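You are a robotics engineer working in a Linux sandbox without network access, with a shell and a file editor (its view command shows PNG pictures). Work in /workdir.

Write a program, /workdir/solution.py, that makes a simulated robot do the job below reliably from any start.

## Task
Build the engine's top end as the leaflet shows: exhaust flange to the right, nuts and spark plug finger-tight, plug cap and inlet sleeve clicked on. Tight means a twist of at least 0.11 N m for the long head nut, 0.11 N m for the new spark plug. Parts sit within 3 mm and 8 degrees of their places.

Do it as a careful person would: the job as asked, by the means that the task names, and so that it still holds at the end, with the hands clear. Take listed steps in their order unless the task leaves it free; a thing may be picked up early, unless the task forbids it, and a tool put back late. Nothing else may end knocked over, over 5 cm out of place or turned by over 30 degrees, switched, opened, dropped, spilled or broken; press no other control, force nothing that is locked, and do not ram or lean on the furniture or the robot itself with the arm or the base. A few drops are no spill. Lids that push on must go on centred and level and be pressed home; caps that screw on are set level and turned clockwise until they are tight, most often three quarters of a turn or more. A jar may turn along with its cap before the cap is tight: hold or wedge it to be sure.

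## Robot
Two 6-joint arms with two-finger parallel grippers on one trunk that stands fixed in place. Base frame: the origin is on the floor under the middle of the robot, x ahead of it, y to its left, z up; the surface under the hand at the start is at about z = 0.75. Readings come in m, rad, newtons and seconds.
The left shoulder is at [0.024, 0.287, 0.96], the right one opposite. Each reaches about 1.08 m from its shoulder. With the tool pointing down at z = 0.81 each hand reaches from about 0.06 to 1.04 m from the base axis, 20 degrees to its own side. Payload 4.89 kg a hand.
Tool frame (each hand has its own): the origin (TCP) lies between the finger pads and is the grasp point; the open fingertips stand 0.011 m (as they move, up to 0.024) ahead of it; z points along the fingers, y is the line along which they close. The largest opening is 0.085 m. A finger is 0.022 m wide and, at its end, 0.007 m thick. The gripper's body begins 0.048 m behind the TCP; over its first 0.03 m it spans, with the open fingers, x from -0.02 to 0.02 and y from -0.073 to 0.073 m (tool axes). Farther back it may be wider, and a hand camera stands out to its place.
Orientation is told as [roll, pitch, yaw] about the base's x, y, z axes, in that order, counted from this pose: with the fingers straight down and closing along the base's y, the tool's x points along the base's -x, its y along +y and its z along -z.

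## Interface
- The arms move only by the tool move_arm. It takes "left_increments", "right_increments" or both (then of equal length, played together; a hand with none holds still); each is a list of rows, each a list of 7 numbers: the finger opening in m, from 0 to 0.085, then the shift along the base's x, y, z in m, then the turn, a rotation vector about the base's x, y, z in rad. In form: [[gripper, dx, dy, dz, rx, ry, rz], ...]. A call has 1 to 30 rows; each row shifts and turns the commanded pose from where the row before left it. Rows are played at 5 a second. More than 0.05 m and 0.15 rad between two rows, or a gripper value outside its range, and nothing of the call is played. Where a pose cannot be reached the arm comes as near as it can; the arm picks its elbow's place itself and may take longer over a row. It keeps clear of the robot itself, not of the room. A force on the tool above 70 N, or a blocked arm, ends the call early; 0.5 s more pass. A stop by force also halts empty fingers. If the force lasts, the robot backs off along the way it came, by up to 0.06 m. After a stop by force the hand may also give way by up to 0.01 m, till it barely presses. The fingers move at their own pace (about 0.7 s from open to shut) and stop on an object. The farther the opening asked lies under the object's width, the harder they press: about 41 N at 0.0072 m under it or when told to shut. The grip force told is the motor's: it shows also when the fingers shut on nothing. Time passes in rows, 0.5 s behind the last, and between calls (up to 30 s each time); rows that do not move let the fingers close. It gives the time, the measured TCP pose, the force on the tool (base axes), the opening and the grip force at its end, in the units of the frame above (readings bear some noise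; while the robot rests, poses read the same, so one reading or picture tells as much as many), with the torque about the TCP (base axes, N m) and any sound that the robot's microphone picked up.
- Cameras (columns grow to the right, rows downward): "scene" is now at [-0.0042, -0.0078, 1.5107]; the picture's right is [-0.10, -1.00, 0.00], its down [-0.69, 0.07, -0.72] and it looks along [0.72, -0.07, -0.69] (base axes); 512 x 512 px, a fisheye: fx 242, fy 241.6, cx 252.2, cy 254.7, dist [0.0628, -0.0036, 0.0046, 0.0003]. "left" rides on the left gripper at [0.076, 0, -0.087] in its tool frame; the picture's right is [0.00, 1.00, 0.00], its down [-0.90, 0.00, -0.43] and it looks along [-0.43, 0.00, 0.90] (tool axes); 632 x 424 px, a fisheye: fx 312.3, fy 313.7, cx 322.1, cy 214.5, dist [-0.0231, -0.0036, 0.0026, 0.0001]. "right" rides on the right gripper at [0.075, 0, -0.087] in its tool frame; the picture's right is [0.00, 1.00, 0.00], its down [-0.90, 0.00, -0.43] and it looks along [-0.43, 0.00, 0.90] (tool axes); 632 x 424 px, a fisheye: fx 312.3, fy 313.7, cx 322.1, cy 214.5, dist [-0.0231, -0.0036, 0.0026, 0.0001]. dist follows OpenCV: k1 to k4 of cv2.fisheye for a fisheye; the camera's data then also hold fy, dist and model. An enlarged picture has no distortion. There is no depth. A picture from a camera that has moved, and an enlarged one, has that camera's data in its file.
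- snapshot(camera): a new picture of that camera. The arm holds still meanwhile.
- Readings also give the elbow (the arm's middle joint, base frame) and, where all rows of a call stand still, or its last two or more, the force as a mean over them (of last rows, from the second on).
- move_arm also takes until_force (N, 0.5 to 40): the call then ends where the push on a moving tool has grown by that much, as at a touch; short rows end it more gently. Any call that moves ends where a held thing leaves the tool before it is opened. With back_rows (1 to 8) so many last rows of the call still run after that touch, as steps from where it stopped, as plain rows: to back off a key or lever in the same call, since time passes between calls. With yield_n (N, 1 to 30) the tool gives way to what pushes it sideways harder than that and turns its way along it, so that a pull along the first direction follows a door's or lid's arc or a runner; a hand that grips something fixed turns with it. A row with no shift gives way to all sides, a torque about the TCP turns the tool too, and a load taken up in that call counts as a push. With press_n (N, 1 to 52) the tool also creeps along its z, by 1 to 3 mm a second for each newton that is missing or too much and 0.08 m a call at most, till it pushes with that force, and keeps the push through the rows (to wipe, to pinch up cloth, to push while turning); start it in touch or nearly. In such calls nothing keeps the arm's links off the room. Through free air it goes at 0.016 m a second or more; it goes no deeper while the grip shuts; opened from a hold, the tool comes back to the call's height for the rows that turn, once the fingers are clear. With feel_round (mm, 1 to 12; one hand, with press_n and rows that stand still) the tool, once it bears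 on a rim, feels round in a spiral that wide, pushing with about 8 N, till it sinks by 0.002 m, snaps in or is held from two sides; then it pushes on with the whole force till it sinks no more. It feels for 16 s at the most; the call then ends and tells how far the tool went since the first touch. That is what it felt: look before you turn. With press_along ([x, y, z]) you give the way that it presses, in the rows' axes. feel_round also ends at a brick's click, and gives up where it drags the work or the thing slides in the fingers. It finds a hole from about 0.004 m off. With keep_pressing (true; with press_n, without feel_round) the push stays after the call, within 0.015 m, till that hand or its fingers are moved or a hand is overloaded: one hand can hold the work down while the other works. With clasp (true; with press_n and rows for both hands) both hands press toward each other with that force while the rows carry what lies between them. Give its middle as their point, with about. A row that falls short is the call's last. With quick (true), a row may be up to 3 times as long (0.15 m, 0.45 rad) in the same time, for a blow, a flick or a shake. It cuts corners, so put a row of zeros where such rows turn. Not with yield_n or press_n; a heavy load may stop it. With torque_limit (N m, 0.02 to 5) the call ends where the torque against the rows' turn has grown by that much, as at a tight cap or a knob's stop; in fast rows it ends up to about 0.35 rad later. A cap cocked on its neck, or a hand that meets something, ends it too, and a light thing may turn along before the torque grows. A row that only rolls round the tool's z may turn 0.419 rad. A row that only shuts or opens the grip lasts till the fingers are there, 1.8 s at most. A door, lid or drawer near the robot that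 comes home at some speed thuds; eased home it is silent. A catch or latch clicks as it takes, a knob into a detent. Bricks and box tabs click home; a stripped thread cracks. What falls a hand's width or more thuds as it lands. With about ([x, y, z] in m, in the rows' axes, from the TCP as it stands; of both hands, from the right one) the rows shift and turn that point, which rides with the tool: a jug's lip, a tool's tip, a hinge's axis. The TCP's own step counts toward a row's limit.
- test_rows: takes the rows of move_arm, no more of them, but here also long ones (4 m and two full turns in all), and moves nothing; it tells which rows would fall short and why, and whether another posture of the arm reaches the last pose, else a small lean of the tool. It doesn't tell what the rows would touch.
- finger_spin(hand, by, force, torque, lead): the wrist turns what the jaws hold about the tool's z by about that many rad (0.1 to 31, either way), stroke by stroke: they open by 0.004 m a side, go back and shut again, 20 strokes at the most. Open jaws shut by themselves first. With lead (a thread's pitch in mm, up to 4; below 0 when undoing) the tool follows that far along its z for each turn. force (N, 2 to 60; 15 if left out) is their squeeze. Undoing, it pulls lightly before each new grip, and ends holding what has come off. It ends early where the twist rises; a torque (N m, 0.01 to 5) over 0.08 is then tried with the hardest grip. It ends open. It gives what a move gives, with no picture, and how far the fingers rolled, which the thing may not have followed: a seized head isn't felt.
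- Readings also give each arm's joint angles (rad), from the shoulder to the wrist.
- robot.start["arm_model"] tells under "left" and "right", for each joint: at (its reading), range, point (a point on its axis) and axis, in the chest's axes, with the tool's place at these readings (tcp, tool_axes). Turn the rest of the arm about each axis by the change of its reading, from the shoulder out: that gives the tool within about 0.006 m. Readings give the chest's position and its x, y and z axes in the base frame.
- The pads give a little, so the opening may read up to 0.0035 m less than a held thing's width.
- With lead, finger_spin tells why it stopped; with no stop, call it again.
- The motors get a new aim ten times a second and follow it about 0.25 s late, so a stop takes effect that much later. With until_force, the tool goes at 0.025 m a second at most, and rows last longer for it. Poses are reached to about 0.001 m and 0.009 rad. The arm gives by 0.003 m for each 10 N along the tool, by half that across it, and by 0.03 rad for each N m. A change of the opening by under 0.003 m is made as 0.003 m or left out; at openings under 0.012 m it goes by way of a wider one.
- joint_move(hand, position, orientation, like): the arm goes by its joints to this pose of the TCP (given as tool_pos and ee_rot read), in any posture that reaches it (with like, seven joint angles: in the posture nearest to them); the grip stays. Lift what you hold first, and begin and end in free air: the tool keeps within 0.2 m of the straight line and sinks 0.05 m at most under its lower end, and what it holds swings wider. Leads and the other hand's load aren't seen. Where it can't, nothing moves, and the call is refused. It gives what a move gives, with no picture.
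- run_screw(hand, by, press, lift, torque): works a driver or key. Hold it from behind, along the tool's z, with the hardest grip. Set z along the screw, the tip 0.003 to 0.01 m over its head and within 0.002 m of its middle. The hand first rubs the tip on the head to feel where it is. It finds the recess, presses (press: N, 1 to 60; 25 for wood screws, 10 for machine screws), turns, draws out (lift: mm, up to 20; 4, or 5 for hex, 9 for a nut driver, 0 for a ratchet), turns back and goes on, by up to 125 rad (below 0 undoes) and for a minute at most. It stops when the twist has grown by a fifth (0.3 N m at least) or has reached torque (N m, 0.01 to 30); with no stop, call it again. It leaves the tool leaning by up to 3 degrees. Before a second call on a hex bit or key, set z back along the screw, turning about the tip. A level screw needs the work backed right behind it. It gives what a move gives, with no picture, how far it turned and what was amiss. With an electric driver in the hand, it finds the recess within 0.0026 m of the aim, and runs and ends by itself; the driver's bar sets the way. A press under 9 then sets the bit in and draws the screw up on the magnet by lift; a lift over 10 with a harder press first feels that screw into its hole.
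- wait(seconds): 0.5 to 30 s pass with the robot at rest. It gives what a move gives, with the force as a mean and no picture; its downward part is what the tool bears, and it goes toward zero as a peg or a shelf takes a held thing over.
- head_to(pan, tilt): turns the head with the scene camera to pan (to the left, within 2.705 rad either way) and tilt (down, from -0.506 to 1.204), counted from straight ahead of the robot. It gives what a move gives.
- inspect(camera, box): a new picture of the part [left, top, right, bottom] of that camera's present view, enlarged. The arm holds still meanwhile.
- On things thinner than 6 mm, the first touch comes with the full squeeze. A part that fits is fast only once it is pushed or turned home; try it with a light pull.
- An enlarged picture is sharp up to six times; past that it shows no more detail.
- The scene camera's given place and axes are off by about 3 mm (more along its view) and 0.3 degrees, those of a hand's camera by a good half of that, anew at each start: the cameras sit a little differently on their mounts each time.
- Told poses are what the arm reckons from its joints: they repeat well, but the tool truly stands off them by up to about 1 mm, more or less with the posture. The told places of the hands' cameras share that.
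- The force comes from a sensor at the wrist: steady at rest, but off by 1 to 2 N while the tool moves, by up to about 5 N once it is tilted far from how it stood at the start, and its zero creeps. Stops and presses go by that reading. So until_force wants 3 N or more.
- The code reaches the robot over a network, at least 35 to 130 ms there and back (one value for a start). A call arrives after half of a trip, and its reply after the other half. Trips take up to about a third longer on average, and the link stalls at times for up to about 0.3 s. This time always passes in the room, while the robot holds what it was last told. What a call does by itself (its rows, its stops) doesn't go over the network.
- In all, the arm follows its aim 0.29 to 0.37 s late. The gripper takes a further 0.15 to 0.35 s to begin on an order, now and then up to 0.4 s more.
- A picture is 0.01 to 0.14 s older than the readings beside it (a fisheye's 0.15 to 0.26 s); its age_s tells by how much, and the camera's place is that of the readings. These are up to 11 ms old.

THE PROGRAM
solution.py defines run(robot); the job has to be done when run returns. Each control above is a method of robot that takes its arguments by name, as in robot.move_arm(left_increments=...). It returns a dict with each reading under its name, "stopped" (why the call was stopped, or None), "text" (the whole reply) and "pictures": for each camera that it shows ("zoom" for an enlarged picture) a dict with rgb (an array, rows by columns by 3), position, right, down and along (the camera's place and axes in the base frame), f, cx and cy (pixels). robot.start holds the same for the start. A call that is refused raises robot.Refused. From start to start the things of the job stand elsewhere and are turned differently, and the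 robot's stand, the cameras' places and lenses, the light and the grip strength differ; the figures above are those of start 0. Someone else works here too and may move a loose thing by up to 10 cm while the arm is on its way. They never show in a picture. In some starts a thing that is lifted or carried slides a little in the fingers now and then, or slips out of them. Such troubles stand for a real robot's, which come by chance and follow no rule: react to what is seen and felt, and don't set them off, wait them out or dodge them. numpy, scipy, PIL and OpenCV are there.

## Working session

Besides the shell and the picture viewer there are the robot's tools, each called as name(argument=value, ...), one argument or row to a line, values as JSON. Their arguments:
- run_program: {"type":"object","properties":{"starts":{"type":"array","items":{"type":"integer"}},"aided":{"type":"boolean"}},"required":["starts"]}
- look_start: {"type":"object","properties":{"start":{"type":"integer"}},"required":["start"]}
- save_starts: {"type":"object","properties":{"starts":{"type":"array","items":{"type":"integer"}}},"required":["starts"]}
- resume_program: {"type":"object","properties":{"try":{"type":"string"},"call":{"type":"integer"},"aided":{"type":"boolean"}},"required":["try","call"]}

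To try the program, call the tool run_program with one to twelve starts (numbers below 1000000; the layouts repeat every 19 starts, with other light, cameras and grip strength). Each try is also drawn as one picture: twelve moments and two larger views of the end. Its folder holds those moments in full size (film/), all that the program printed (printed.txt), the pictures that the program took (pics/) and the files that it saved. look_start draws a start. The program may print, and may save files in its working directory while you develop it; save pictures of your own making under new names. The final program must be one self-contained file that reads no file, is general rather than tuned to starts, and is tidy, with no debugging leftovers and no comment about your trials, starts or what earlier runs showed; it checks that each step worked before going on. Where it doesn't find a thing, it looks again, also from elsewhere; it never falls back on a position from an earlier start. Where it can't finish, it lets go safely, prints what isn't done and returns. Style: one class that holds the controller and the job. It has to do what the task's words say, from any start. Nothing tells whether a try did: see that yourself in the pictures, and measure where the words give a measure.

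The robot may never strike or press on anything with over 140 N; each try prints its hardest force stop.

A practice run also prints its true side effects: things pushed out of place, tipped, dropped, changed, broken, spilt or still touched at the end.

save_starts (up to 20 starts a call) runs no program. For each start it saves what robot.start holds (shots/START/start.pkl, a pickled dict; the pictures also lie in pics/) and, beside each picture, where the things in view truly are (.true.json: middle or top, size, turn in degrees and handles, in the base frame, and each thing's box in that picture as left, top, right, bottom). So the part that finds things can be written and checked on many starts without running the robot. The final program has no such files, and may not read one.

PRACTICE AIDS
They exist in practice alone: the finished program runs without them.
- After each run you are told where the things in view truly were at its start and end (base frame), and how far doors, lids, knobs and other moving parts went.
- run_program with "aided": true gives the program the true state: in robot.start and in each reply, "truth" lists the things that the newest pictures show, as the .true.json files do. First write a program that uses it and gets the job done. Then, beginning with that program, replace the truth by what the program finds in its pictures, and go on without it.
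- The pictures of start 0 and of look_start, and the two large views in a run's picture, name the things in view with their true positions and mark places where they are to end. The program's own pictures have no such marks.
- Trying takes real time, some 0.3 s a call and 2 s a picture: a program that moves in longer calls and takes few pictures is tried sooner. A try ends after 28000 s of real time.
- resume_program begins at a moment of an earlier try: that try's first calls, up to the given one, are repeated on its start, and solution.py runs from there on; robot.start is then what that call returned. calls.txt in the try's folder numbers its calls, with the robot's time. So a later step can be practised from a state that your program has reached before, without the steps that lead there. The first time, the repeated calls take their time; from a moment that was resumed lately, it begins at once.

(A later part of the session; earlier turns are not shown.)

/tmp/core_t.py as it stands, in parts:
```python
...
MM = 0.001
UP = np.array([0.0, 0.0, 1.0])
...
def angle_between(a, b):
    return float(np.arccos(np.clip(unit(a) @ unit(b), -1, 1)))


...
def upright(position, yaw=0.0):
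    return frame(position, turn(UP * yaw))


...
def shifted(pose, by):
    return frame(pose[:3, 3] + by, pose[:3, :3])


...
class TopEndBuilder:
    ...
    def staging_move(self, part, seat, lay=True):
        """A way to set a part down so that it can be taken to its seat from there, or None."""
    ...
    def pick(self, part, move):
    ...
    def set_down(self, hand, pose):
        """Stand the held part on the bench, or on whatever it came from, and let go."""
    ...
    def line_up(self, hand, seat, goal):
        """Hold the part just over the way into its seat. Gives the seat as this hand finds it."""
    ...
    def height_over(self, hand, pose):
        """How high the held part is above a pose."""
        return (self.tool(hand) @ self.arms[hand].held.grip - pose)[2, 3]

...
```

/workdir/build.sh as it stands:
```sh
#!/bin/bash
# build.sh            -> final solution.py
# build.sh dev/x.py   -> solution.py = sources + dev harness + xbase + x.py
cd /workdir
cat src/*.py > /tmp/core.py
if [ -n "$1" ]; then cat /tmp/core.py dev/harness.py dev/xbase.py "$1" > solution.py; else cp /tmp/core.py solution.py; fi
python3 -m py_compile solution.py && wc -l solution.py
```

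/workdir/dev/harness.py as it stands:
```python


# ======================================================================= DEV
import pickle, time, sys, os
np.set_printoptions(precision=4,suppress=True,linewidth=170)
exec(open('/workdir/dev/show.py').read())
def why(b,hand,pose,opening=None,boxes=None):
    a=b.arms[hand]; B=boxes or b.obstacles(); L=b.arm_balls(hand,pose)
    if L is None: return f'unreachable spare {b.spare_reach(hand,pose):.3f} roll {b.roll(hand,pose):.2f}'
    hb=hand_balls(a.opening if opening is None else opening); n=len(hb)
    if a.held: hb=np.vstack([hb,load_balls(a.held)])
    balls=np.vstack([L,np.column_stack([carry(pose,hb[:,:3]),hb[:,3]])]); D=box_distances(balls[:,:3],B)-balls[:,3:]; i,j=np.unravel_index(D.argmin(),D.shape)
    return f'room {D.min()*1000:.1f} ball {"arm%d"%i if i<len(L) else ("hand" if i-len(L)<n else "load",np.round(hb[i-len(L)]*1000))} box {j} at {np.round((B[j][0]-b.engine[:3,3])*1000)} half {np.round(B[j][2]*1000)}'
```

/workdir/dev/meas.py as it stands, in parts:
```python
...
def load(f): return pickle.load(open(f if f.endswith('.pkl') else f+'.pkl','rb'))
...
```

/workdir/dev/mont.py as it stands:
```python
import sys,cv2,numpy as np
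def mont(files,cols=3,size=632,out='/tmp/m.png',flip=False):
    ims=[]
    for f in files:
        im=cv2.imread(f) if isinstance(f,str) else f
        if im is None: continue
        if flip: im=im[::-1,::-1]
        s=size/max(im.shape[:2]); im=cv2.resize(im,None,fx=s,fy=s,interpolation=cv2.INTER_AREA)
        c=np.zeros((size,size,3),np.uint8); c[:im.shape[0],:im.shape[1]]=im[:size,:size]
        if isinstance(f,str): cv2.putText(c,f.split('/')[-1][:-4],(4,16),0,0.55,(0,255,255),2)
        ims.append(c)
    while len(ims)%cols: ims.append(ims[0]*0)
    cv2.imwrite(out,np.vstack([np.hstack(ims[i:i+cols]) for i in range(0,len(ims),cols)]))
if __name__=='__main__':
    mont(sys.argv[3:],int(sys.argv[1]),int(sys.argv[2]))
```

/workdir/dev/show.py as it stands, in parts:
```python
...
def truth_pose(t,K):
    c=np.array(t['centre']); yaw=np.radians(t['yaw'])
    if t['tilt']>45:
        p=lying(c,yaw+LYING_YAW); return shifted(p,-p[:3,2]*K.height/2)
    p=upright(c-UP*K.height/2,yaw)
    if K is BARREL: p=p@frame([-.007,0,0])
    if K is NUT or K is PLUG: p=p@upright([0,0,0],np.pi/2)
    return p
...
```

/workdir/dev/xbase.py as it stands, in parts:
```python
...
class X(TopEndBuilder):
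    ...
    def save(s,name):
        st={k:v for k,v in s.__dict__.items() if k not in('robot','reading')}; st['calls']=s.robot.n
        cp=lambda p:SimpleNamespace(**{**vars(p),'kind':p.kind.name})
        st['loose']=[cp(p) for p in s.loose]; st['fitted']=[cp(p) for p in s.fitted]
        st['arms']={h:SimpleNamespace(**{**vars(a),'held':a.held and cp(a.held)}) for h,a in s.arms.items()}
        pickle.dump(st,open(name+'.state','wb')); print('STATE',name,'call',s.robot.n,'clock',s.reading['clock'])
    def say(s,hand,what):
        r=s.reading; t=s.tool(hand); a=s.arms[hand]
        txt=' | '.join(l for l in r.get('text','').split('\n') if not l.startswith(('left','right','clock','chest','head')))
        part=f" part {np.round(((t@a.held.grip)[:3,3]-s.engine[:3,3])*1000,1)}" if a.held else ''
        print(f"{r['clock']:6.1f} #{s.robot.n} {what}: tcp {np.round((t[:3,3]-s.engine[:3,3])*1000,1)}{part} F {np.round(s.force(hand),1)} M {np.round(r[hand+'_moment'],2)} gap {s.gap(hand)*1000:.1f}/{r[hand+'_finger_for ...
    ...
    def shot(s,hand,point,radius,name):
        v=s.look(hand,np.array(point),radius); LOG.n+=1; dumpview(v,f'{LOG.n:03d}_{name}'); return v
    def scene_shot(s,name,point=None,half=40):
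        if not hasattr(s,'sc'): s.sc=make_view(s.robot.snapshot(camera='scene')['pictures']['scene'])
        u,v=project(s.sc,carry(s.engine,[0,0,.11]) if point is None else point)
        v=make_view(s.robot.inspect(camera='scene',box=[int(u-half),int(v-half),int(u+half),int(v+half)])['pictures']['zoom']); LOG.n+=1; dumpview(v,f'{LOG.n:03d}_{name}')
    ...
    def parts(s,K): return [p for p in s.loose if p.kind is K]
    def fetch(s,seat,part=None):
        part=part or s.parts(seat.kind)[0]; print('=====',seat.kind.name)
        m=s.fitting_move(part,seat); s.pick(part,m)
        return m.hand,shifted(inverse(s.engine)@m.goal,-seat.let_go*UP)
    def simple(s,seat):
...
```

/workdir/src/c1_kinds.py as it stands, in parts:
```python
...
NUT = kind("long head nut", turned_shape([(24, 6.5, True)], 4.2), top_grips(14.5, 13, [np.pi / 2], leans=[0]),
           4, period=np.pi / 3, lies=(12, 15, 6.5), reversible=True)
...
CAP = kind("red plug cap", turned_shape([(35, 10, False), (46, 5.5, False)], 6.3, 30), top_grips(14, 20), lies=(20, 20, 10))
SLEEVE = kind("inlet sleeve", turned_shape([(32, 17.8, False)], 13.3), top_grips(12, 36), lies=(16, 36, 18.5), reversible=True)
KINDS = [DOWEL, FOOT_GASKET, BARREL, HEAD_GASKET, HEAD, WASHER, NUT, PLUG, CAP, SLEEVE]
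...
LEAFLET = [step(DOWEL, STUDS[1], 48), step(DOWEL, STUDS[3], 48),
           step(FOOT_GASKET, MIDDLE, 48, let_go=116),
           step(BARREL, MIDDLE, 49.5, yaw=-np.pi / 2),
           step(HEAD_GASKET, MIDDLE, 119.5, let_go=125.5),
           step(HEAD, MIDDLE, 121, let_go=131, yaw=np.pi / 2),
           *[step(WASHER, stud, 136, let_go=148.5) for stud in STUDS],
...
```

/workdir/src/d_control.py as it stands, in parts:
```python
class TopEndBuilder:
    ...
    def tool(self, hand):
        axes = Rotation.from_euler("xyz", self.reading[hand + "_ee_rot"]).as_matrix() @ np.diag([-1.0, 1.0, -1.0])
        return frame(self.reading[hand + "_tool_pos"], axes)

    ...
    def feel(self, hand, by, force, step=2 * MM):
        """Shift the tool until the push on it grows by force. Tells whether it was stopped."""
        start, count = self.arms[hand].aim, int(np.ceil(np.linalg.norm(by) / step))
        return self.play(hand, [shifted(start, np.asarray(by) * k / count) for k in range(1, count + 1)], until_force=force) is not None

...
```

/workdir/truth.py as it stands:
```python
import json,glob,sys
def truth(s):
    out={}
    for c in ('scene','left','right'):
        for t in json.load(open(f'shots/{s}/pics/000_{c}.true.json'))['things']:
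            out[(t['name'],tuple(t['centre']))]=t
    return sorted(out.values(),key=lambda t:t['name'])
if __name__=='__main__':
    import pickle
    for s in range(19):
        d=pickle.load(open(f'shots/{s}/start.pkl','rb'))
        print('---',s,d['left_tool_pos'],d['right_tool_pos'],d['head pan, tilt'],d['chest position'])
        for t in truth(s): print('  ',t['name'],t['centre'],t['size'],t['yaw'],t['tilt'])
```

View /tmp/m.png

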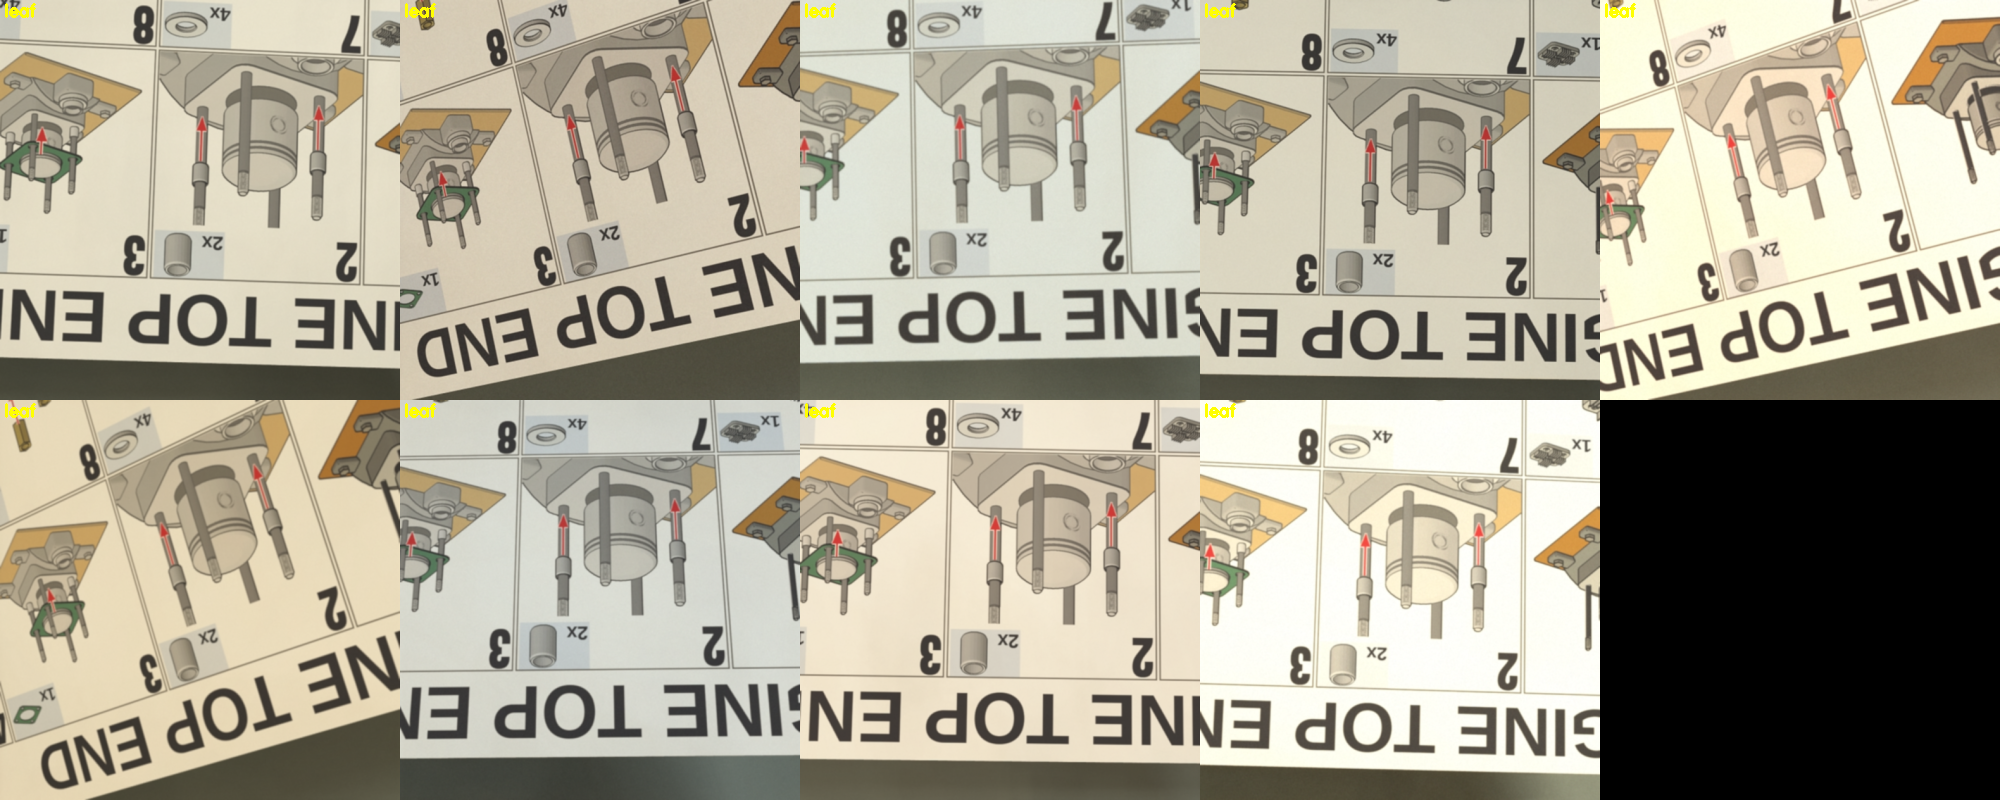

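```bash
cd /workdir && python3 dev/mont.py 5 400 runs/013_start1/s*.png runs/013_start10/s*.png && python3 -c "
from truth import truth
for t in truth(0): print(t['name'],t['centre'],t['size'],t['yaw'],t['tilt'])
"; python3 truth.py | grep -E -- "---|plug|sleeve" | cut -c1-110
```

```text
copper head gasket [0.682, 0.265, 0.763] [0.09, 0.09, 0.002] -90.0 0
cylinder barrel [0.687, 0.119, 0.785] [0.118, 0.104, 0.07] -142.0 0
cylinder head [0.855, 0.105, 0.765] [0.104, 0.104, 0.03] 160.0 0
green foot gasket [0.805, 0.265, 0.763] [0.09, 0.09, 0.002] -90.0 0
head washer [0.743, -0.218, 0.763] [0.019, 0.019, 0.002] -90.0 0
head washer [0.651, -0.218, 0.763] [0.019, 0.019, 0.002] -90.0 0
head washer [0.697, -0.218, 0.763] [0.019, 0.019, 0.002] -90.0 0
head washer [0.789, -0.218, 0.763] [0.019, 0.019, 0.002] -90.0 0
hollow dowel [0.664, -0.312, 0.758] [0.012, 0.012, 0.016] -89.0 0
hollow dowel [0.685, -0.345, 0.758] [0.012, 0.012, 0.016] 71.0 0
long head nut [0.622, -0.158, 0.756] [0.015, 0.013, 0.024] 84.0 90
long head nut [0.646, -0.271, 0.756] [0.015, 0.013, 0.024] 130.0 90
long head nut [0.85, -0.34, 0.756] [0.015, 0.013, 0.024] 0.0 90
long head nut [0.819, -0.275, 0.756] [0.015, 0.013, 0.024] 53.0 90
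new spark plug [0.683, -0.541, 0.76] [0.024, 0.021, 0.066] -117.0 90
red plug cap [0.788, -0.367, 0.76] [0.02, 0.02, 0.046] -49.0 90
--- 0 [0.539, 0.1538, 1.1236] [0.5966, -0.4029, 1.1389] [-0.096, 0.766] [-0.0, -0.0001, 0.9601]
   new spark plug [0.683, -0.541, 0.76] [0.024, 0.021, 0.066] -117.0 90
   red plug cap [0.788, -0.367, 0.76] [0.02, 0.02, 0.046] -49.0 90
--- 1 [0.5393, 0.1527, 1.0962] [0.6418, -0.3418, 1.0694] [-0.065, 0.759] [0.0001, 0.0, 0.9602]
   new spark plug [0.628, -0.434, 0.76] [0.024, 0.021, 0.066] 174.0 90
   red plug cap [0.785, -0.304, 0.76] [0.02, 0.02, 0.046] -82.0 90
--- 2 [0.5184, 0.2142, 1.1329] [0.5675, -0.3764, 1.1197] [-0.047, 0.761] [0.0001, -0.0001, 0.96]
   inlet sleeve [0.776, -0.326, 0.766] [0.037, 0.037, 0.032] 3.0 0
   new spark plug [0.717, -0.387, 0.76] [0.024, 0.021, 0.066] -171.0 90
   red plug cap [0.831, -0.3, 0.76] [0.02, 0.02, 0.046] -61.0 90
--- 3 [0.5486, 0.1157, 1.0951] [0.4752, -0.2974, 1.1536] [-0.124, 0.752] [-0.0, -0.0001, 0.96]
   inlet sleeve [0.803, -0.492, 0.766] [0.037, 0.037, 0.032] -160.0 0
   new spark plug [0.66, -0.41, 0.789] [0.024, 0.021, 0.066] -90.0 0
   red plug cap [0.898, -0.329, 0.76] [0.02, 0.02, 0.046] 120.0 90
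--- 4 [0.5455, 0.1295, 1.1415] [0.607, -0.4769, 1.1203] [-0.295, 0.929] [0.0, 0.0, 0.9598]
   new spark plug [0.711, -0.436, 0.76] [0.024, 0.021, 0.066] -88.0 95
   red plug cap [0.885, -0.395, 0.76] [0.02, 0.02, 0.046] -5.0 90
--- 5 [0.5416, 0.1469, 1.1369] [0.5975, -0.3694, 1.0843] [-0.133, 0.752] [0.0002, 0.0, 0.96]
   new spark plug [0.629, -0.438, 0.76] [0.024, 0.021, 0.066] 136.0 90
   red plug cap [0.693, -0.332, 0.76] [0.02, 0.02, 0.046] -167.0 90
--- 6 [0.5207, 0.2076, 1.1039] [0.4688, -0.3071, 1.1389] [-0.206, 0.805] [0.0001, 0.0, 0.9599]
   inlet sleeve [0.923, -0.4, 0.766] [0.037, 0.037, 0.032] 138.0 0
   new spark plug [0.709, -0.447, 0.76] [0.024, 0.021, 0.066] -80.0 90
   red plug cap [0.864, -0.287, 0.76] [0.02, 0.02, 0.046] 104.0 90
--- 7 [0.4687, 0.0741, 1.1507] [0.6088, -0.4507, 1.0836] [-0.171, 0.745] [-0.0, 0.0001, 0.96]
   inlet sleeve [0.8, -0.485, 0.766] [0.037, 0.037, 0.032] 168.0 0
   new spark plug [0.741, -0.451, 0.759] [0.024, 0.021, 0.066] -169.0 99
   red plug cap [0.939, -0.383, 0.76] [0.02, 0.02, 0.046] -57.0 90
--- 8 [0.5512, 0.1011, 1.1157] [0.634, -0.3605, 1.0639] [-0.157, 0.82] [-0.0002, 0.0, 0.96]
   new spark plug [0.81, -0.476, 0.76] [0.024, 0.021, 0.066] 151.0 90
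   red plug cap [0.88, -0.393, 0.76] [0.02, 0.02, 0.046] -15.0 90
--- 9 [0.6625, 0.3559, 1.0773] [0.5114, -0.2291, 1.0784] [0.318, 0.429] [-0.0001, -0.0, 0.9599]
   new spark plug [0.625, -0.283, 0.76] [0.024, 0.021, 0.066] 108.0 90
   red plug cap [0.821, -0.294, 0.76] [0.02, 0.02, 0.046] 55.0 90
--- 10 [0.5713, 0.165, 1.1316] [0.6779, -0.3523, 1.0722] [-0.168, 0.744] [0.0001, -0.0001, 0.9601]
   inlet sleeve [0.71, -0.412, 0.766] [0.037, 0.037, 0.032] -161.0 0
   new spark plug [0.682, -0.35, 0.76] [0.024, 0.021, 0.066] 87.0 90
   red plug cap [0.847, -0.352, 0.76] [0.02, 0.02, 0.046] -24.0 90
--- 11 [0.554, 0.0831, 1.0905] [0.5441, -0.3579, 1.085] [-0.11, 0.745] [0.0002, -0.0001, 0.9601]
   new spark plug [0.695, -0.568, 0.76] [0.024, 0.021, 0.066] 146.0 90
   red plug cap [0.885, -0.306, 0.76] [0.02, 0.02, 0.046] 176.0 90
--- 12 [0.596, 0.238, 1.0806] [0.5167, -0.2169, 1.1185] [0.347, 0.438] [-0.0, 0.0, 0.96]
   new spark plug [0.823, -0.308, 0.76] [0.024, 0.021, 0.066] -21.0 90
   red plug cap [0.828, -0.236, 0.773] [0.02, 0.02, 0.046] -105.0 0
--- 13 [0.6914, 0.3561, 1.066] [0.5299, -0.1843, 1.114] [-0.133, 0.887] [-0.0001, 0.0, 0.9598]
   new spark plug [0.8, -0.316, 0.76] [0.024, 0.021, 0.066] 117.0 90
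   red plug cap [0.812, -0.24, 0.76] [0.02, 0.02, 0.046] -111.0 90
--- 14 [0.5312, 0.179, 1.0594] [0.4618, -0.3177, 1.1603] [-0.229, 0.815] [-0.0001, 0.0001, 0.9599]
   new spark plug [0.652, -0.458, 0.76] [0.024, 0.021, 0.066] 118.0 90
   red plug cap [0.771, -0.328, 0.76] [0.02, 0.02, 0.046] -142.0 90
--- 15 [0.5312, 0.1803, 1.0819] [0.4941, -0.2648, 1.138] [-0.195, 0.771] [0.0001, 0.0001, 0.96]
   new spark plug [0.668, -0.505, 0.76] [0.024, 0.021, 0.066] 174.0 90
   red plug cap [0.723, -0.406, 0.76] [0.02, 0.02, 0.046] 74.0 90
--- 16 [0.5357, 0.165, 1.1501] [0.5938, -0.3567, 1.1226] [-0.075, 0.796] [-0.0002, -0.0, 0.9602]
   inlet sleeve [0.767, -0.385, 0.766] [0.037, 0.037, 0.032] 148.0 0
   new spark plug [0.698, -0.406, 0.76] [0.024, 0.021, 0.066] -14.0 90
   red plug cap [0.88, -0.309, 0.76] [0.02, 0.02, 0.046] 91.0 90
--- 17 [0.525, 0.1962, 1.1475] [0.5039, -0.2448, 1.108] [-0.159, 0.812] [-0.0002, -0.0001, 0.96]
   inlet sleeve [0.756, -0.518, 0.766] [0.037, 0.037, 0.032] 159.0 0
   new spark plug [0.756, -0.324, 0.76] [0.024, 0.021, 0.066] 149.0 90
   red plug cap [0.889, -0.35, 0.76] [0.02, 0.02, 0.046] 32.0 90
--- 18 [0.4629, 0.1003, 1.1639] [0.6341, -0.3673, 1.1196] [-0.066, 0.775] [-0.0003, -0.0001, 0.9599]
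   inlet sleeve [0.778, -0.326, 0.766] [0.037, 0.037, 0.032] 16.0 0
   new spark plug [0.614, -0.328, 0.76] [0.024, 0.021, 0.066] -64.0 90
   red plug cap [0.904, -0.316, 0.76] [0.02, 0.02, 0.046] -82.0 90
```

View /tmp/m.png

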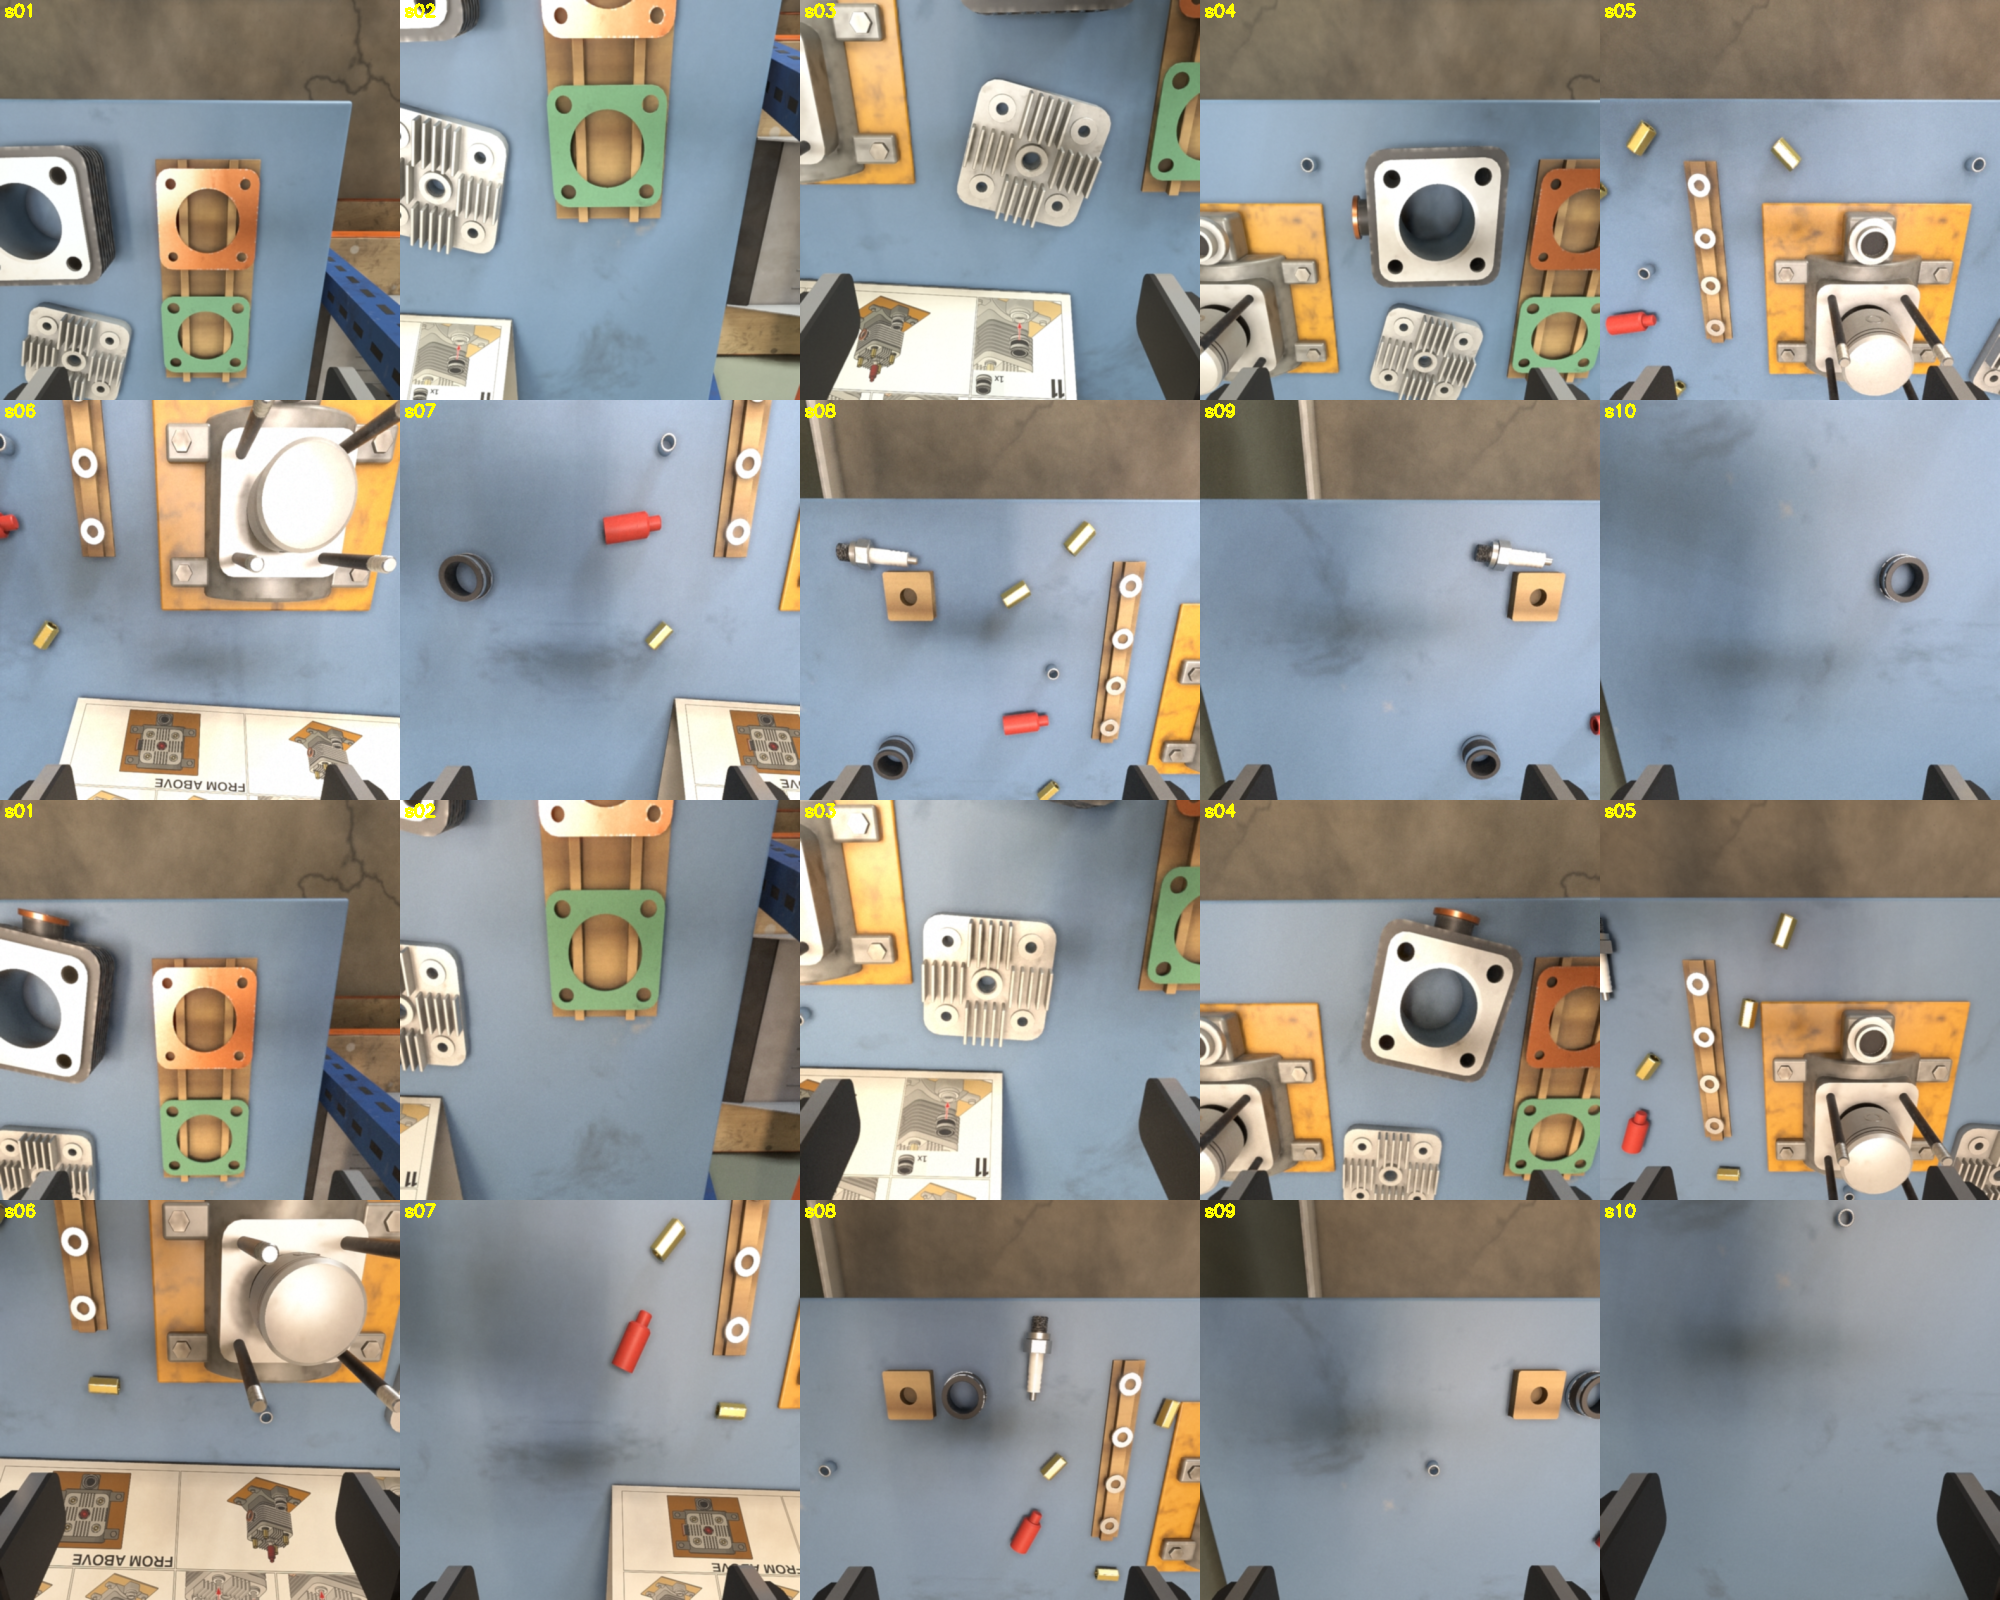

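```bash
cd /workdir && cat > dev/x6.py <<'EOF'
def stand(x,seat,part):
    m=x.staging_move(part,seat); print('stage',m.hand,np.round((m.goal[:3,3]-x.engine[:3,3])*1000),'lean',np.degrees(angle_between((m.goal@m.grip.tool)[:3,2],-UP)))
    x.pick(part,m); p=x.set_down(m.hand,m.goal); x.scene_shot('stood',p.pose[:3,3],25); return p
def run(robot):
    x=X(robot,'/workdir/runs/012_start0/n7.state')
    for p in x.parts(CAP): p.pose=shifted(p.pose,np.array([.783-.788,-.446+.367,0]))
    x.loose.append(SimpleNamespace(kind=SLEEVE,pose=upright([.865,-.435,.75])))
    for seat in LEAFLET[7:10]: x.simple(seat)
    seat=LEAFLET[10]
    p=stand(x,seat,x.parts(NUT)[1]); x.save('stood')
    h,goal=x.fetch(seat,p)
    pose=x.line_up(h,seat,goal); x.save('lined')
    x.feel(h,-20*MM*UP,4,1*MM); print('height',x.height_over(h,pose))
    x.shot(h,pose[:3,3]+.015*UP,.03,'on')
    for k in range(4):
        x.reading=robot.finger_spin(hand=h,by=31,lead=1.25,torque=0.15); x.robot.n+=1; x.say(h,'spin'); x.arms[h].aim=x.tool(h)
        x.shot(h,pose[:3,3]+.015*UP,.03,'spun')
        if 'tight' in x.reading['text'] or 'twist' in x.reading['text']: break
EOF
./build.sh dev/x6.py
```

```text
1314 solution.py
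```

resume_program(
  try="012_start0",
  call=184,
)

```text
start 0: the program crashed; ended at 461 s after 63 calls; force stops 0; side effects: none; picture: runs/014_start0/film.png
truly, at the start (base frame, m): green foot gasket middle [0.805, 0.265, 0.763], turned -90.0 degrees; cylinder barrel middle [0.687, 0.119, 0.785], turned -142.0 degrees; copper head gasket middle [0.682, 0.265, 0.763], turned -90.0 degrees; cylinder head middle [0.855, 0.105, 0.765], turned 160.0 degrees; hollow dowel middle [0.664, -0.312, 0.758], turned -89.0 degrees; hollow dowel middle [0.685, -0.345, 0.758], turned 71.0 degrees; head washer middle [0.743, -0.218, 0.763], turned -90.0 degrees; head washer middle [0.651, -0.218, 0.763], turned -90.0 degrees; head washer middle [0.697, -0.218, 0.763], turned -90.0 degrees; head washer middle [0.789, -0.218, 0.763], turned -90.0 degrees; long head nut middle [0.622, -0.158, 0.756], turned 84.0 degrees; long head nut middle [0.646, -0.271, 0.756], turned 130.0 degrees; long head nut middle [0.85, -0.34, 0.756], turned 0.0 degrees; long head nut middle [0.819, -0.275, 0.756], turned 53.0 degrees; new spark plug middle [0.683, -0.541, 0.76], turned -117.0 degrees; red plug cap middle [0.788, -0.367, 0.76], turned -49.0 degrees
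truly, at the end (base frame, m): green foot gasket middle [0.775, -0.071, 0.799], turned -180.0 degrees; cylinder barrel middle [0.775, -0.077, 0.834], turned -90.0 degrees; copper head gasket middle [0.775, -0.069, 0.87], turned 0.0 degrees; cylinder head middle [0.775, -0.07, 0.886], turned -90.0 degrees; hollow dowel middle [0.743, -0.038, 0.806], turned 67.0 degrees; hollow dowel middle [0.807, -0.103, 0.806], turned -1.0 degrees; head washer middle [0.808, -0.037, 0.888], turned -43.0 degrees; head washer middle [0.742, -0.037, 0.888], turned -134.0 degrees; head washer middle [0.742, -0.103, 0.888], turned -45.0 degrees; head washer middle [0.807, -0.102, 0.888], turned -135.0 degrees; long head nut middle [0.622, -0.158, 0.756], turned 84.0 degrees; long head nut middle [0.646, -0.271, 0.756], turned 130.0 degrees; long head nut middle [0.85, -0.34, 0.756], turned 0.0 degrees; long head nut middle [0.819, -0.275, 0.756], turned 53.0 degrees; new spark plug middle [0.683, -0.541, 0.76], turned -117.0 degrees; red plug cap middle [0.783, -0.446, 0.76], turned -140.0 degrees
 F [-0.2  0.1  0. ] M [ 0.   -0.04  0.01] gap 23.6/0.1 
STATE n9 call 225 clock 428.5
===== head washer
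    fit 018_washer_measure q 0.80 shift [ 0.01  0.81 -0.03] turn [-0.   0.  -0.7]
    fit 019_washer_measure q 0.87 shift [ 0.24 -0.24 -0.02] turn [ 0. -0. -0.]
    fit 020_washer_measure q 0.82 shift [-0.15  0.13  0.3 ] turn [-0.   0.  -0.1]
 437.5 #231 {'until_force': 6}: tcp [  21.6 -147.7   35.1] F [0.2 0.5 0.7] M [-0.06  0.01  0.  ] gap 27.6/0.1 
 440.4 #233 jaws 11.0: tcp [  21.6 -147.7   35.1] F [0.4 0.1 0.6] M [0.   0.04 0.  ] gap 18.8/29.0 
    fit 021_washer_check_grip q 0.86 shift [-0.27  0.22 -0.25] turn [ 0.   0.7 -0. ]
    fit 022_washer_check_grip q 0.83 shift [-0.1   0.08  0.31] turn [ 0.   0.5 -0. ]
    fit 023_engine_line_up q 0.20 shift [ 0.23 -0.63  0.01] turn [ 0.  0. -0.]
 449.4 #238 settled miss [ 0.07  0.18 -0.5 ]: tcp [ 36.8 -36.5 178.6] part [ 32.3 -32.2 155.4] F [0.3 0.6 0.1] M [-0.07  0.04  0.01] gap 18.8/29.2 
 450.8 #239 {'until_force': 5}: tcp [ 37.3 -37.2 171.9] part [ 32.8 -32.9 148.7] F [ 1.9 -2.7  0.8] M [-0.13 -0.01  0.01] gap 18.8/28.9 
  lowered True 12.3
    fit 024_washer_check_grip q 0.71 shift [ 0.02  0.1  -0.11] turn [ 0.  -0.2 -0. ]
 453.0 #241 jaws 23.8: tcp [ 36.3 -36.5 171.7] part [ 31.9 -32.2 148.6] F [-0.4 -1.6  0.4] M [-0.03  0.02  0.02] gap 23.6/0.1 
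STATE n10 call 243 clock 454.5
stage right [-160.    0.    0.] lean 60.206194653197194
    fit 026_nut_measure q 0.47 shift [ 8.14 -3.64  0.02] turn [-0.  -0.  -0.4]
    fit 027_nut_measure q 0.21 shift [ 0.84 -0.89  0.19] turn [0.  0.  0.3]
Traceback (most recent call last):
  File "solution.py", line 1306, in run
    p=stand(x,seat,x.parts(NUT)[1]); x.save('stood')
  File "solution.py", line 1299, in stand
    x.pick(part,m); p=x.set_down(m.hand,m.goal); x.scene_shot('stood',p.pose[:3,3],25); return p
    ~~~~~~^^^^^^^^
  File "solution.py", line 1106, in pick
    part.pose = pose = self.measure(hand, sort, pose, views[-1:], [1.5 * MM, 1.5 * MM, 0.5 * MM, 0, 0, 0.03])
                       ~~~~~~~~~~~~^^^^^^^^^^^^^^^^^^^^^^^^^^^^^^^^^^^^^^^^^^^^^^^^^^^^^^^^^^^^^^^^^^^^^^^^^^
  File "solution.py", line 1091, in measure
    raise Setback(f"the {sort.name} is not where it was seen")
<run_path>.Setback: the long head nut is not where it was seen
```

```bash
cd /workdir && ls runs/014_start0 | grep -E "02[4-9]"; python3 dev/mont.py 2 600 runs/014_start0/02[67]*fit.jpg
```

```text
024_washer_check_grip.png
024_washer_check_grip.vw
024_washer_check_grip_fit.jpg
025_done.png
025_done.vw
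026_nut_measure.png
026_nut_measure.vw
026_nut_measure_fit.jpg
027_nut_measure.png
027_nut_measure.vw
027_nut_measure_fit.jpg
```

View /tmp/m.png

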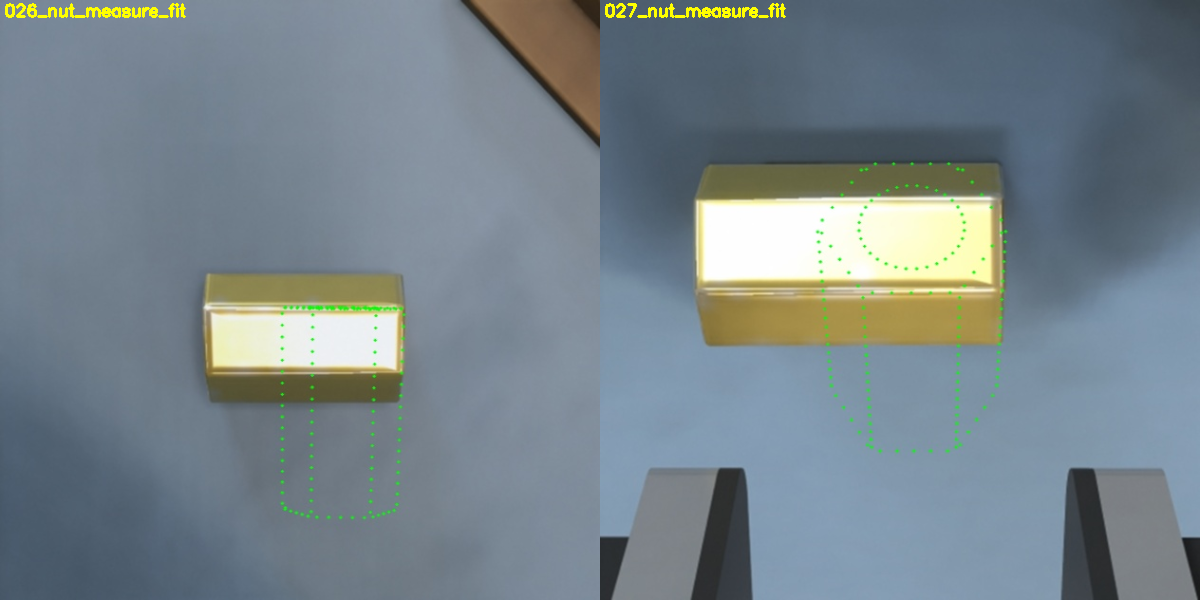

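```bash
cd /workdir && head -3 runs/014_start0/calls.txt | cut -c1-150; tail -5 runs/014_start0/calls.txt | cut -c1-150; cat > dev/x6.py <<'EOF'
import json
def stand(x,seat,part):
    m=x.staging_move(part,seat); print('stage',m.hand,np.round((m.goal[:3,3]-x.engine[:3,3])*1000),'lean',np.degrees(angle_between((m.goal@m.grip.tool)[:3,2],-UP)))
    x.pick(part,m); p=x.set_down(m.hand,m.goal); x.scene_shot('stood',p.pose[:3,3],25); return p
def run(robot):
    x=X(robot,'/workdir/runs/014_start0/n10.state')
    T=json.load(open('/workdir/shots/0/pics/000_scene.true.json'))['things']; byname={k.name:k for k in KINDS}
    x.loose=[SimpleNamespace(kind=byname[t['name']],pose=truth_pose(t,byname[t['name']])) for t in T if 'nut' in t['name'] or 'spark' in t['name']]
    x.loose.append(SimpleNamespace(kind=SLEEVE,pose=upright([.865,-.435,.75])))
    x.loose.append(SimpleNamespace(kind=CAP,pose=truth_pose(dict(centre=[.783,-.446,.76],yaw=-140,tilt=90),CAP)))
    seat=LEAFLET[10]
    p=stand(x,seat,x.parts(NUT)[1]); x.save('stood')
    h,goal=x.fetch(seat,p)
    pose=x.line_up(h,seat,goal); x.save('lined')
    x.feel(h,-20*MM*UP,4,1*MM); print('height',x.height_over(h,pose))
    x.shot(h,pose[:3,3]+.015*UP,.03,'on')
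    for k in range(4):
        x.reading=robot.finger_spin(hand=h,by=31,lead=1.25,torque=0.15); x.robot.n+=1; x.say(h,'spin'); x.arms[h].aim=x.tool(h)
        x.shot(h,pose[:3,3]+.015*UP,.03,'spun')
        if 'tight' in x.reading['text'] or 'twist' in x.reading['text']: break
EOF
./build.sh dev/x6.py
```

```text
1 2.4 s move_arm
2 8.6 s move_arm
3 8.6 s inspect
243 454.6 s inspect
244 458.5 s move_arm
245 458.6 s inspect
246 461.3 s move_arm
247 461.4 s inspect
1316 solution.py
```

resume_program(
  try="014_start0",
  call=243,
)

```text
start 0: the program ran to its end; ended at 692 s after 41 calls; force stops 0; side effects: none; picture: runs/015_start0/film.png
truly, at the start (base frame, m): green foot gasket middle [0.805, 0.265, 0.763], turned -90.0 degrees; cylinder barrel middle [0.687, 0.119, 0.785], turned -142.0 degrees; copper head gasket middle [0.682, 0.265, 0.763], turned -90.0 degrees; cylinder head middle [0.855, 0.105, 0.765], turned 160.0 degrees; hollow dowel middle [0.664, -0.312, 0.758], turned -89.0 degrees; hollow dowel middle [0.685, -0.345, 0.758], turned 71.0 degrees; head washer middle [0.743, -0.218, 0.763], turned -90.0 degrees; head washer middle [0.651, -0.218, 0.763], turned -90.0 degrees; head washer middle [0.697, -0.218, 0.763], turned -90.0 degrees; head washer middle [0.789, -0.218, 0.763], turned -90.0 degrees; long head nut middle [0.622, -0.158, 0.756], turned 84.0 degrees; long head nut middle [0.646, -0.271, 0.756], turned 130.0 degrees; long head nut middle [0.85, -0.34, 0.756], turned 0.0 degrees; long head nut middle [0.819, -0.275, 0.756], turned 53.0 degrees; new spark plug middle [0.683, -0.541, 0.76], turned -117.0 degrees; red plug cap middle [0.788, -0.367, 0.76], turned -49.0 degrees
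truly, at the end (base frame, m): green foot gasket middle [0.775, -0.071, 0.799], turned -180.0 degrees; cylinder barrel middle [0.775, -0.077, 0.834], turned -90.0 degrees; cylinder head middle [0.775, -0.07, 0.886], turned -90.0 degrees; head washer middle [0.808, -0.037, 0.888], turned -45.0 degrees; head washer middle [0.742, -0.037, 0.888], turned -134.0 degrees; head washer middle [0.743, -0.102, 0.888], turned -56.0 degrees; head washer middle [0.808, -0.102, 0.888], turned -135.0 degrees; long head nut middle [0.622, -0.158, 0.756], turned 84.0 degrees; long head nut middle [0.808, -0.037, 0.901], turned 117.0 degrees; long head nut middle [0.85, -0.34, 0.756], turned 0.0 degrees; long head nut middle [0.819, -0.275, 0.756], turned 53.0 degrees; new spark plug middle [0.683, -0.541, 0.76], turned -117.0 degrees; red plug cap middle [0.783, -0.446, 0.76], turned -140.0 degrees; inlet sleeve middle [0.863, -0.43, 0.766], turned 102.0 degrees; engine leaflet middle [1.052, 0.029, 0.883], turned -95.0 degrees
p 23.6/0.0 
 469.7 #251 jaws 5.0: tcp [-136.3 -208.    26.5] F [1.3 1.2 0.8] M [-0.15  0.14  0.01] gap 14.8/33.8 
    fit 004_nut_check_grip q 0.73 shift [-0.11 -0.19  0.17] turn [-0.  -0.5  0. ]
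    fit 005_nut_check_grip q 0.72 shift [-0.01  0.15  0.39] turn [0. 0. 0.]
 482.9 #257 {'until_force': 3}: tcp [-164.6   20.8   21.8] part [-159.4    0.8   -2. ] F [-1.2  2.2 -1.4] M [-0.37 -0.09  0.1 ] gap 14.8/33.8 stopped in row 9 (right hand): the force on the tool changed by as much as was asked; the commanded pose now lies on the row's line, as far along as the tool got
 486.0 #259 jaws 19.8: tcp [-164.7   20.9   22.9] part [-159.5    0.9   -0.9] F [-1.2  2.5 -2.1] M [-0.44 -0.1   0.08] gap 20.0/0.0 
STATE stood call 261 clock 487.8
===== long head nut
    fit 007_nut_measure q 0.75 shift [ 1.39  0.51 -0.02] turn [0.  0.  0.3]
    fit 008_nut_measure q 0.64 shift [-0.23 -0.08 -0.07] turn [-0.   0.   0.1]
    fit 009_nut_measure q 0.75 shift [ 0.11  0.02 -0.49] turn [ 0.  -0.   0.5]
 503.5 #268 {'until_force': 6}: tcp [-158.9    0.7   37.9] F [-0.5 -0.6  0.7] M [ 0.1  -0.06  0.01] gap 22.0/0.0 
 506.6 #270 jaws 3.0: tcp [-158.9    0.7   38. ] F [-0.6 -0.6  0.6] M [ 0.11 -0.07  0.  ] gap 12.8/39.9 
    fit 010_nut_check_grip q 0.69 shift [-0.04 -0.15  0.24] turn [-0.  -1.1 -0. ]
    fit 011_nut_check_grip q 0.73 shift [-0.29 -0.2  -0.65] turn [-0.   0.3 -0. ]
    fit 012_engine_line_up q 0.22 shift [-0.11 -0.62  0.04] turn [ 0. -0. -0.]
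 517.4 #276 settled miss [-0.02  0.2  -0.36]: tcp [ 32.6  33.  193.7] part [ 32.   32.6 155.5] F [-0.5 -0.7  0.6] M [ 0.11 -0.07  0.01] gap 12.8/39.7 
STATE lined call 276 clock 517.4
 519.6 #277 {'until_force': 4}: tcp [ 32.8  32.9 190.5] part [ 32.3  32.5 152.3] F [-0.7 -0.7  1.2] M [ 0.12 -0.07  0.01] gap 12.8/39.7 stopped in row 8 (left hand): the force on the tool changed by as much as was asked; the commanded pose now lies on the row's line, as far along as the tool got
height 0.013540747082491755
 582.1 #279 spin: tcp [ 33.3  31.6 187.6] part [ 32.3  32.4 149.4] F [-0.8 -0.5  0.7] M [ 0.09 -0.11  0.01] gap 20.0/0.0 fingers rolled: 17.104 | strokes: 6
 645.6 #281 spin: tcp [ 32.4  31.8 185.5] part [ 31.3  32.7 147.4] F [-0.4 -0.5  0.4] M [ 0.08 -0.05  0.  ] gap 20.0/0.1 fingers rolled: 15.708 | strokes: 6
 691.4 #283 spin: tcp [ 33.7  31.7 184.4] part [ 34.   31.9 146.2] F [-0.5 -0.5  0.4] M [ 0.09 -0.05 -0.01] gap 20.0/0.0 fingers rolled: 6.301 | strokes: 5 | stopped: the twist at the wrist rose to the torque asked for
```

```bash
cd /workdir && head -12 runs/015_start0/printed.txt | cut -c1-220; ls runs/015_start0/*.png; python3 dev/mont.py 4 480 runs/015_start0/00[459]*fit.jpg runs/015_start0/011*fit.jpg runs/015_start0/01[3-6]*.png
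```

```text
stage right [-160.    0.    0.] lean 60.206194653197194
    fit 001_nut_measure q 0.84 shift [ 0.07  0.83 -0.14] turn [-0.   0.   0.5]
    fit 002_nut_measure q 0.91 shift [1.28 0.99 0.06] turn [ 0.  -0.  -0.2]
    fit 003_nut_measure q 0.77 shift [-0.57 -0.4   0.43] turn [-0.  -0.   0.2]
 466.7 #249 {'until_force': 6}: tcp [-136.2 -207.9   26.4] F [ 1.3  0.9 -0.3] M [-0.08  0.16  0.03] gap 23.6/0.0 
 469.7 #251 jaws 5.0: tcp [-136.3 -208.    26.5] F [1.3 1.2 0.8] M [-0.15  0.14  0.01] gap 14.8/33.8 
    fit 004_nut_check_grip q 0.73 shift [-0.11 -0.19  0.17] turn [-0.  -0.5  0. ]
    fit 005_nut_check_grip q 0.72 shift [-0.01  0.15  0.39] turn [0. 0. 0.]
 482.9 #257 {'until_force': 3}: tcp [-164.6   20.8   21.8] part [-159.4    0.8   -2. ] F [-1.2  2.2 -1.4] M [-0.37 -0.09  0.1 ] gap 14.8/33.8 stopped in row 9 (right hand): the force on the tool changed by as much as was
 486.0 #259 jaws 19.8: tcp [-164.7   20.9   22.9] part [-159.5    0.9   -0.9] F [-1.2  2.5 -2.1] M [-0.44 -0.1   0.08] gap 20.0/0.0 
STATE stood call 261 clock 487.8
===== long head nut
runs/015_start0/001_nut_measure.png
runs/015_start0/002_nut_measure.png
runs/015_start0/003_nut_measure.png
runs/015_start0/004_nut_check_grip.png
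runs/015_start0/005_nut_check_grip.png
runs/015_start0/006_stood.png
runs/015_start0/007_nut_measure.png
runs/015_start0/008_nut_measure.png
runs/015_start0/009_nut_measure.png
runs/015_start0/010_nut_check_grip.png
runs/015_start0/011_nut_check_grip.png
runs/015_start0/012_engine_line_up.png
runs/015_start0/013_on.png
runs/015_start0/014_spun.png
runs/015_start0/015_spun.png
runs/015_start0/016_spun.png
runs/015_start0/film.png
```

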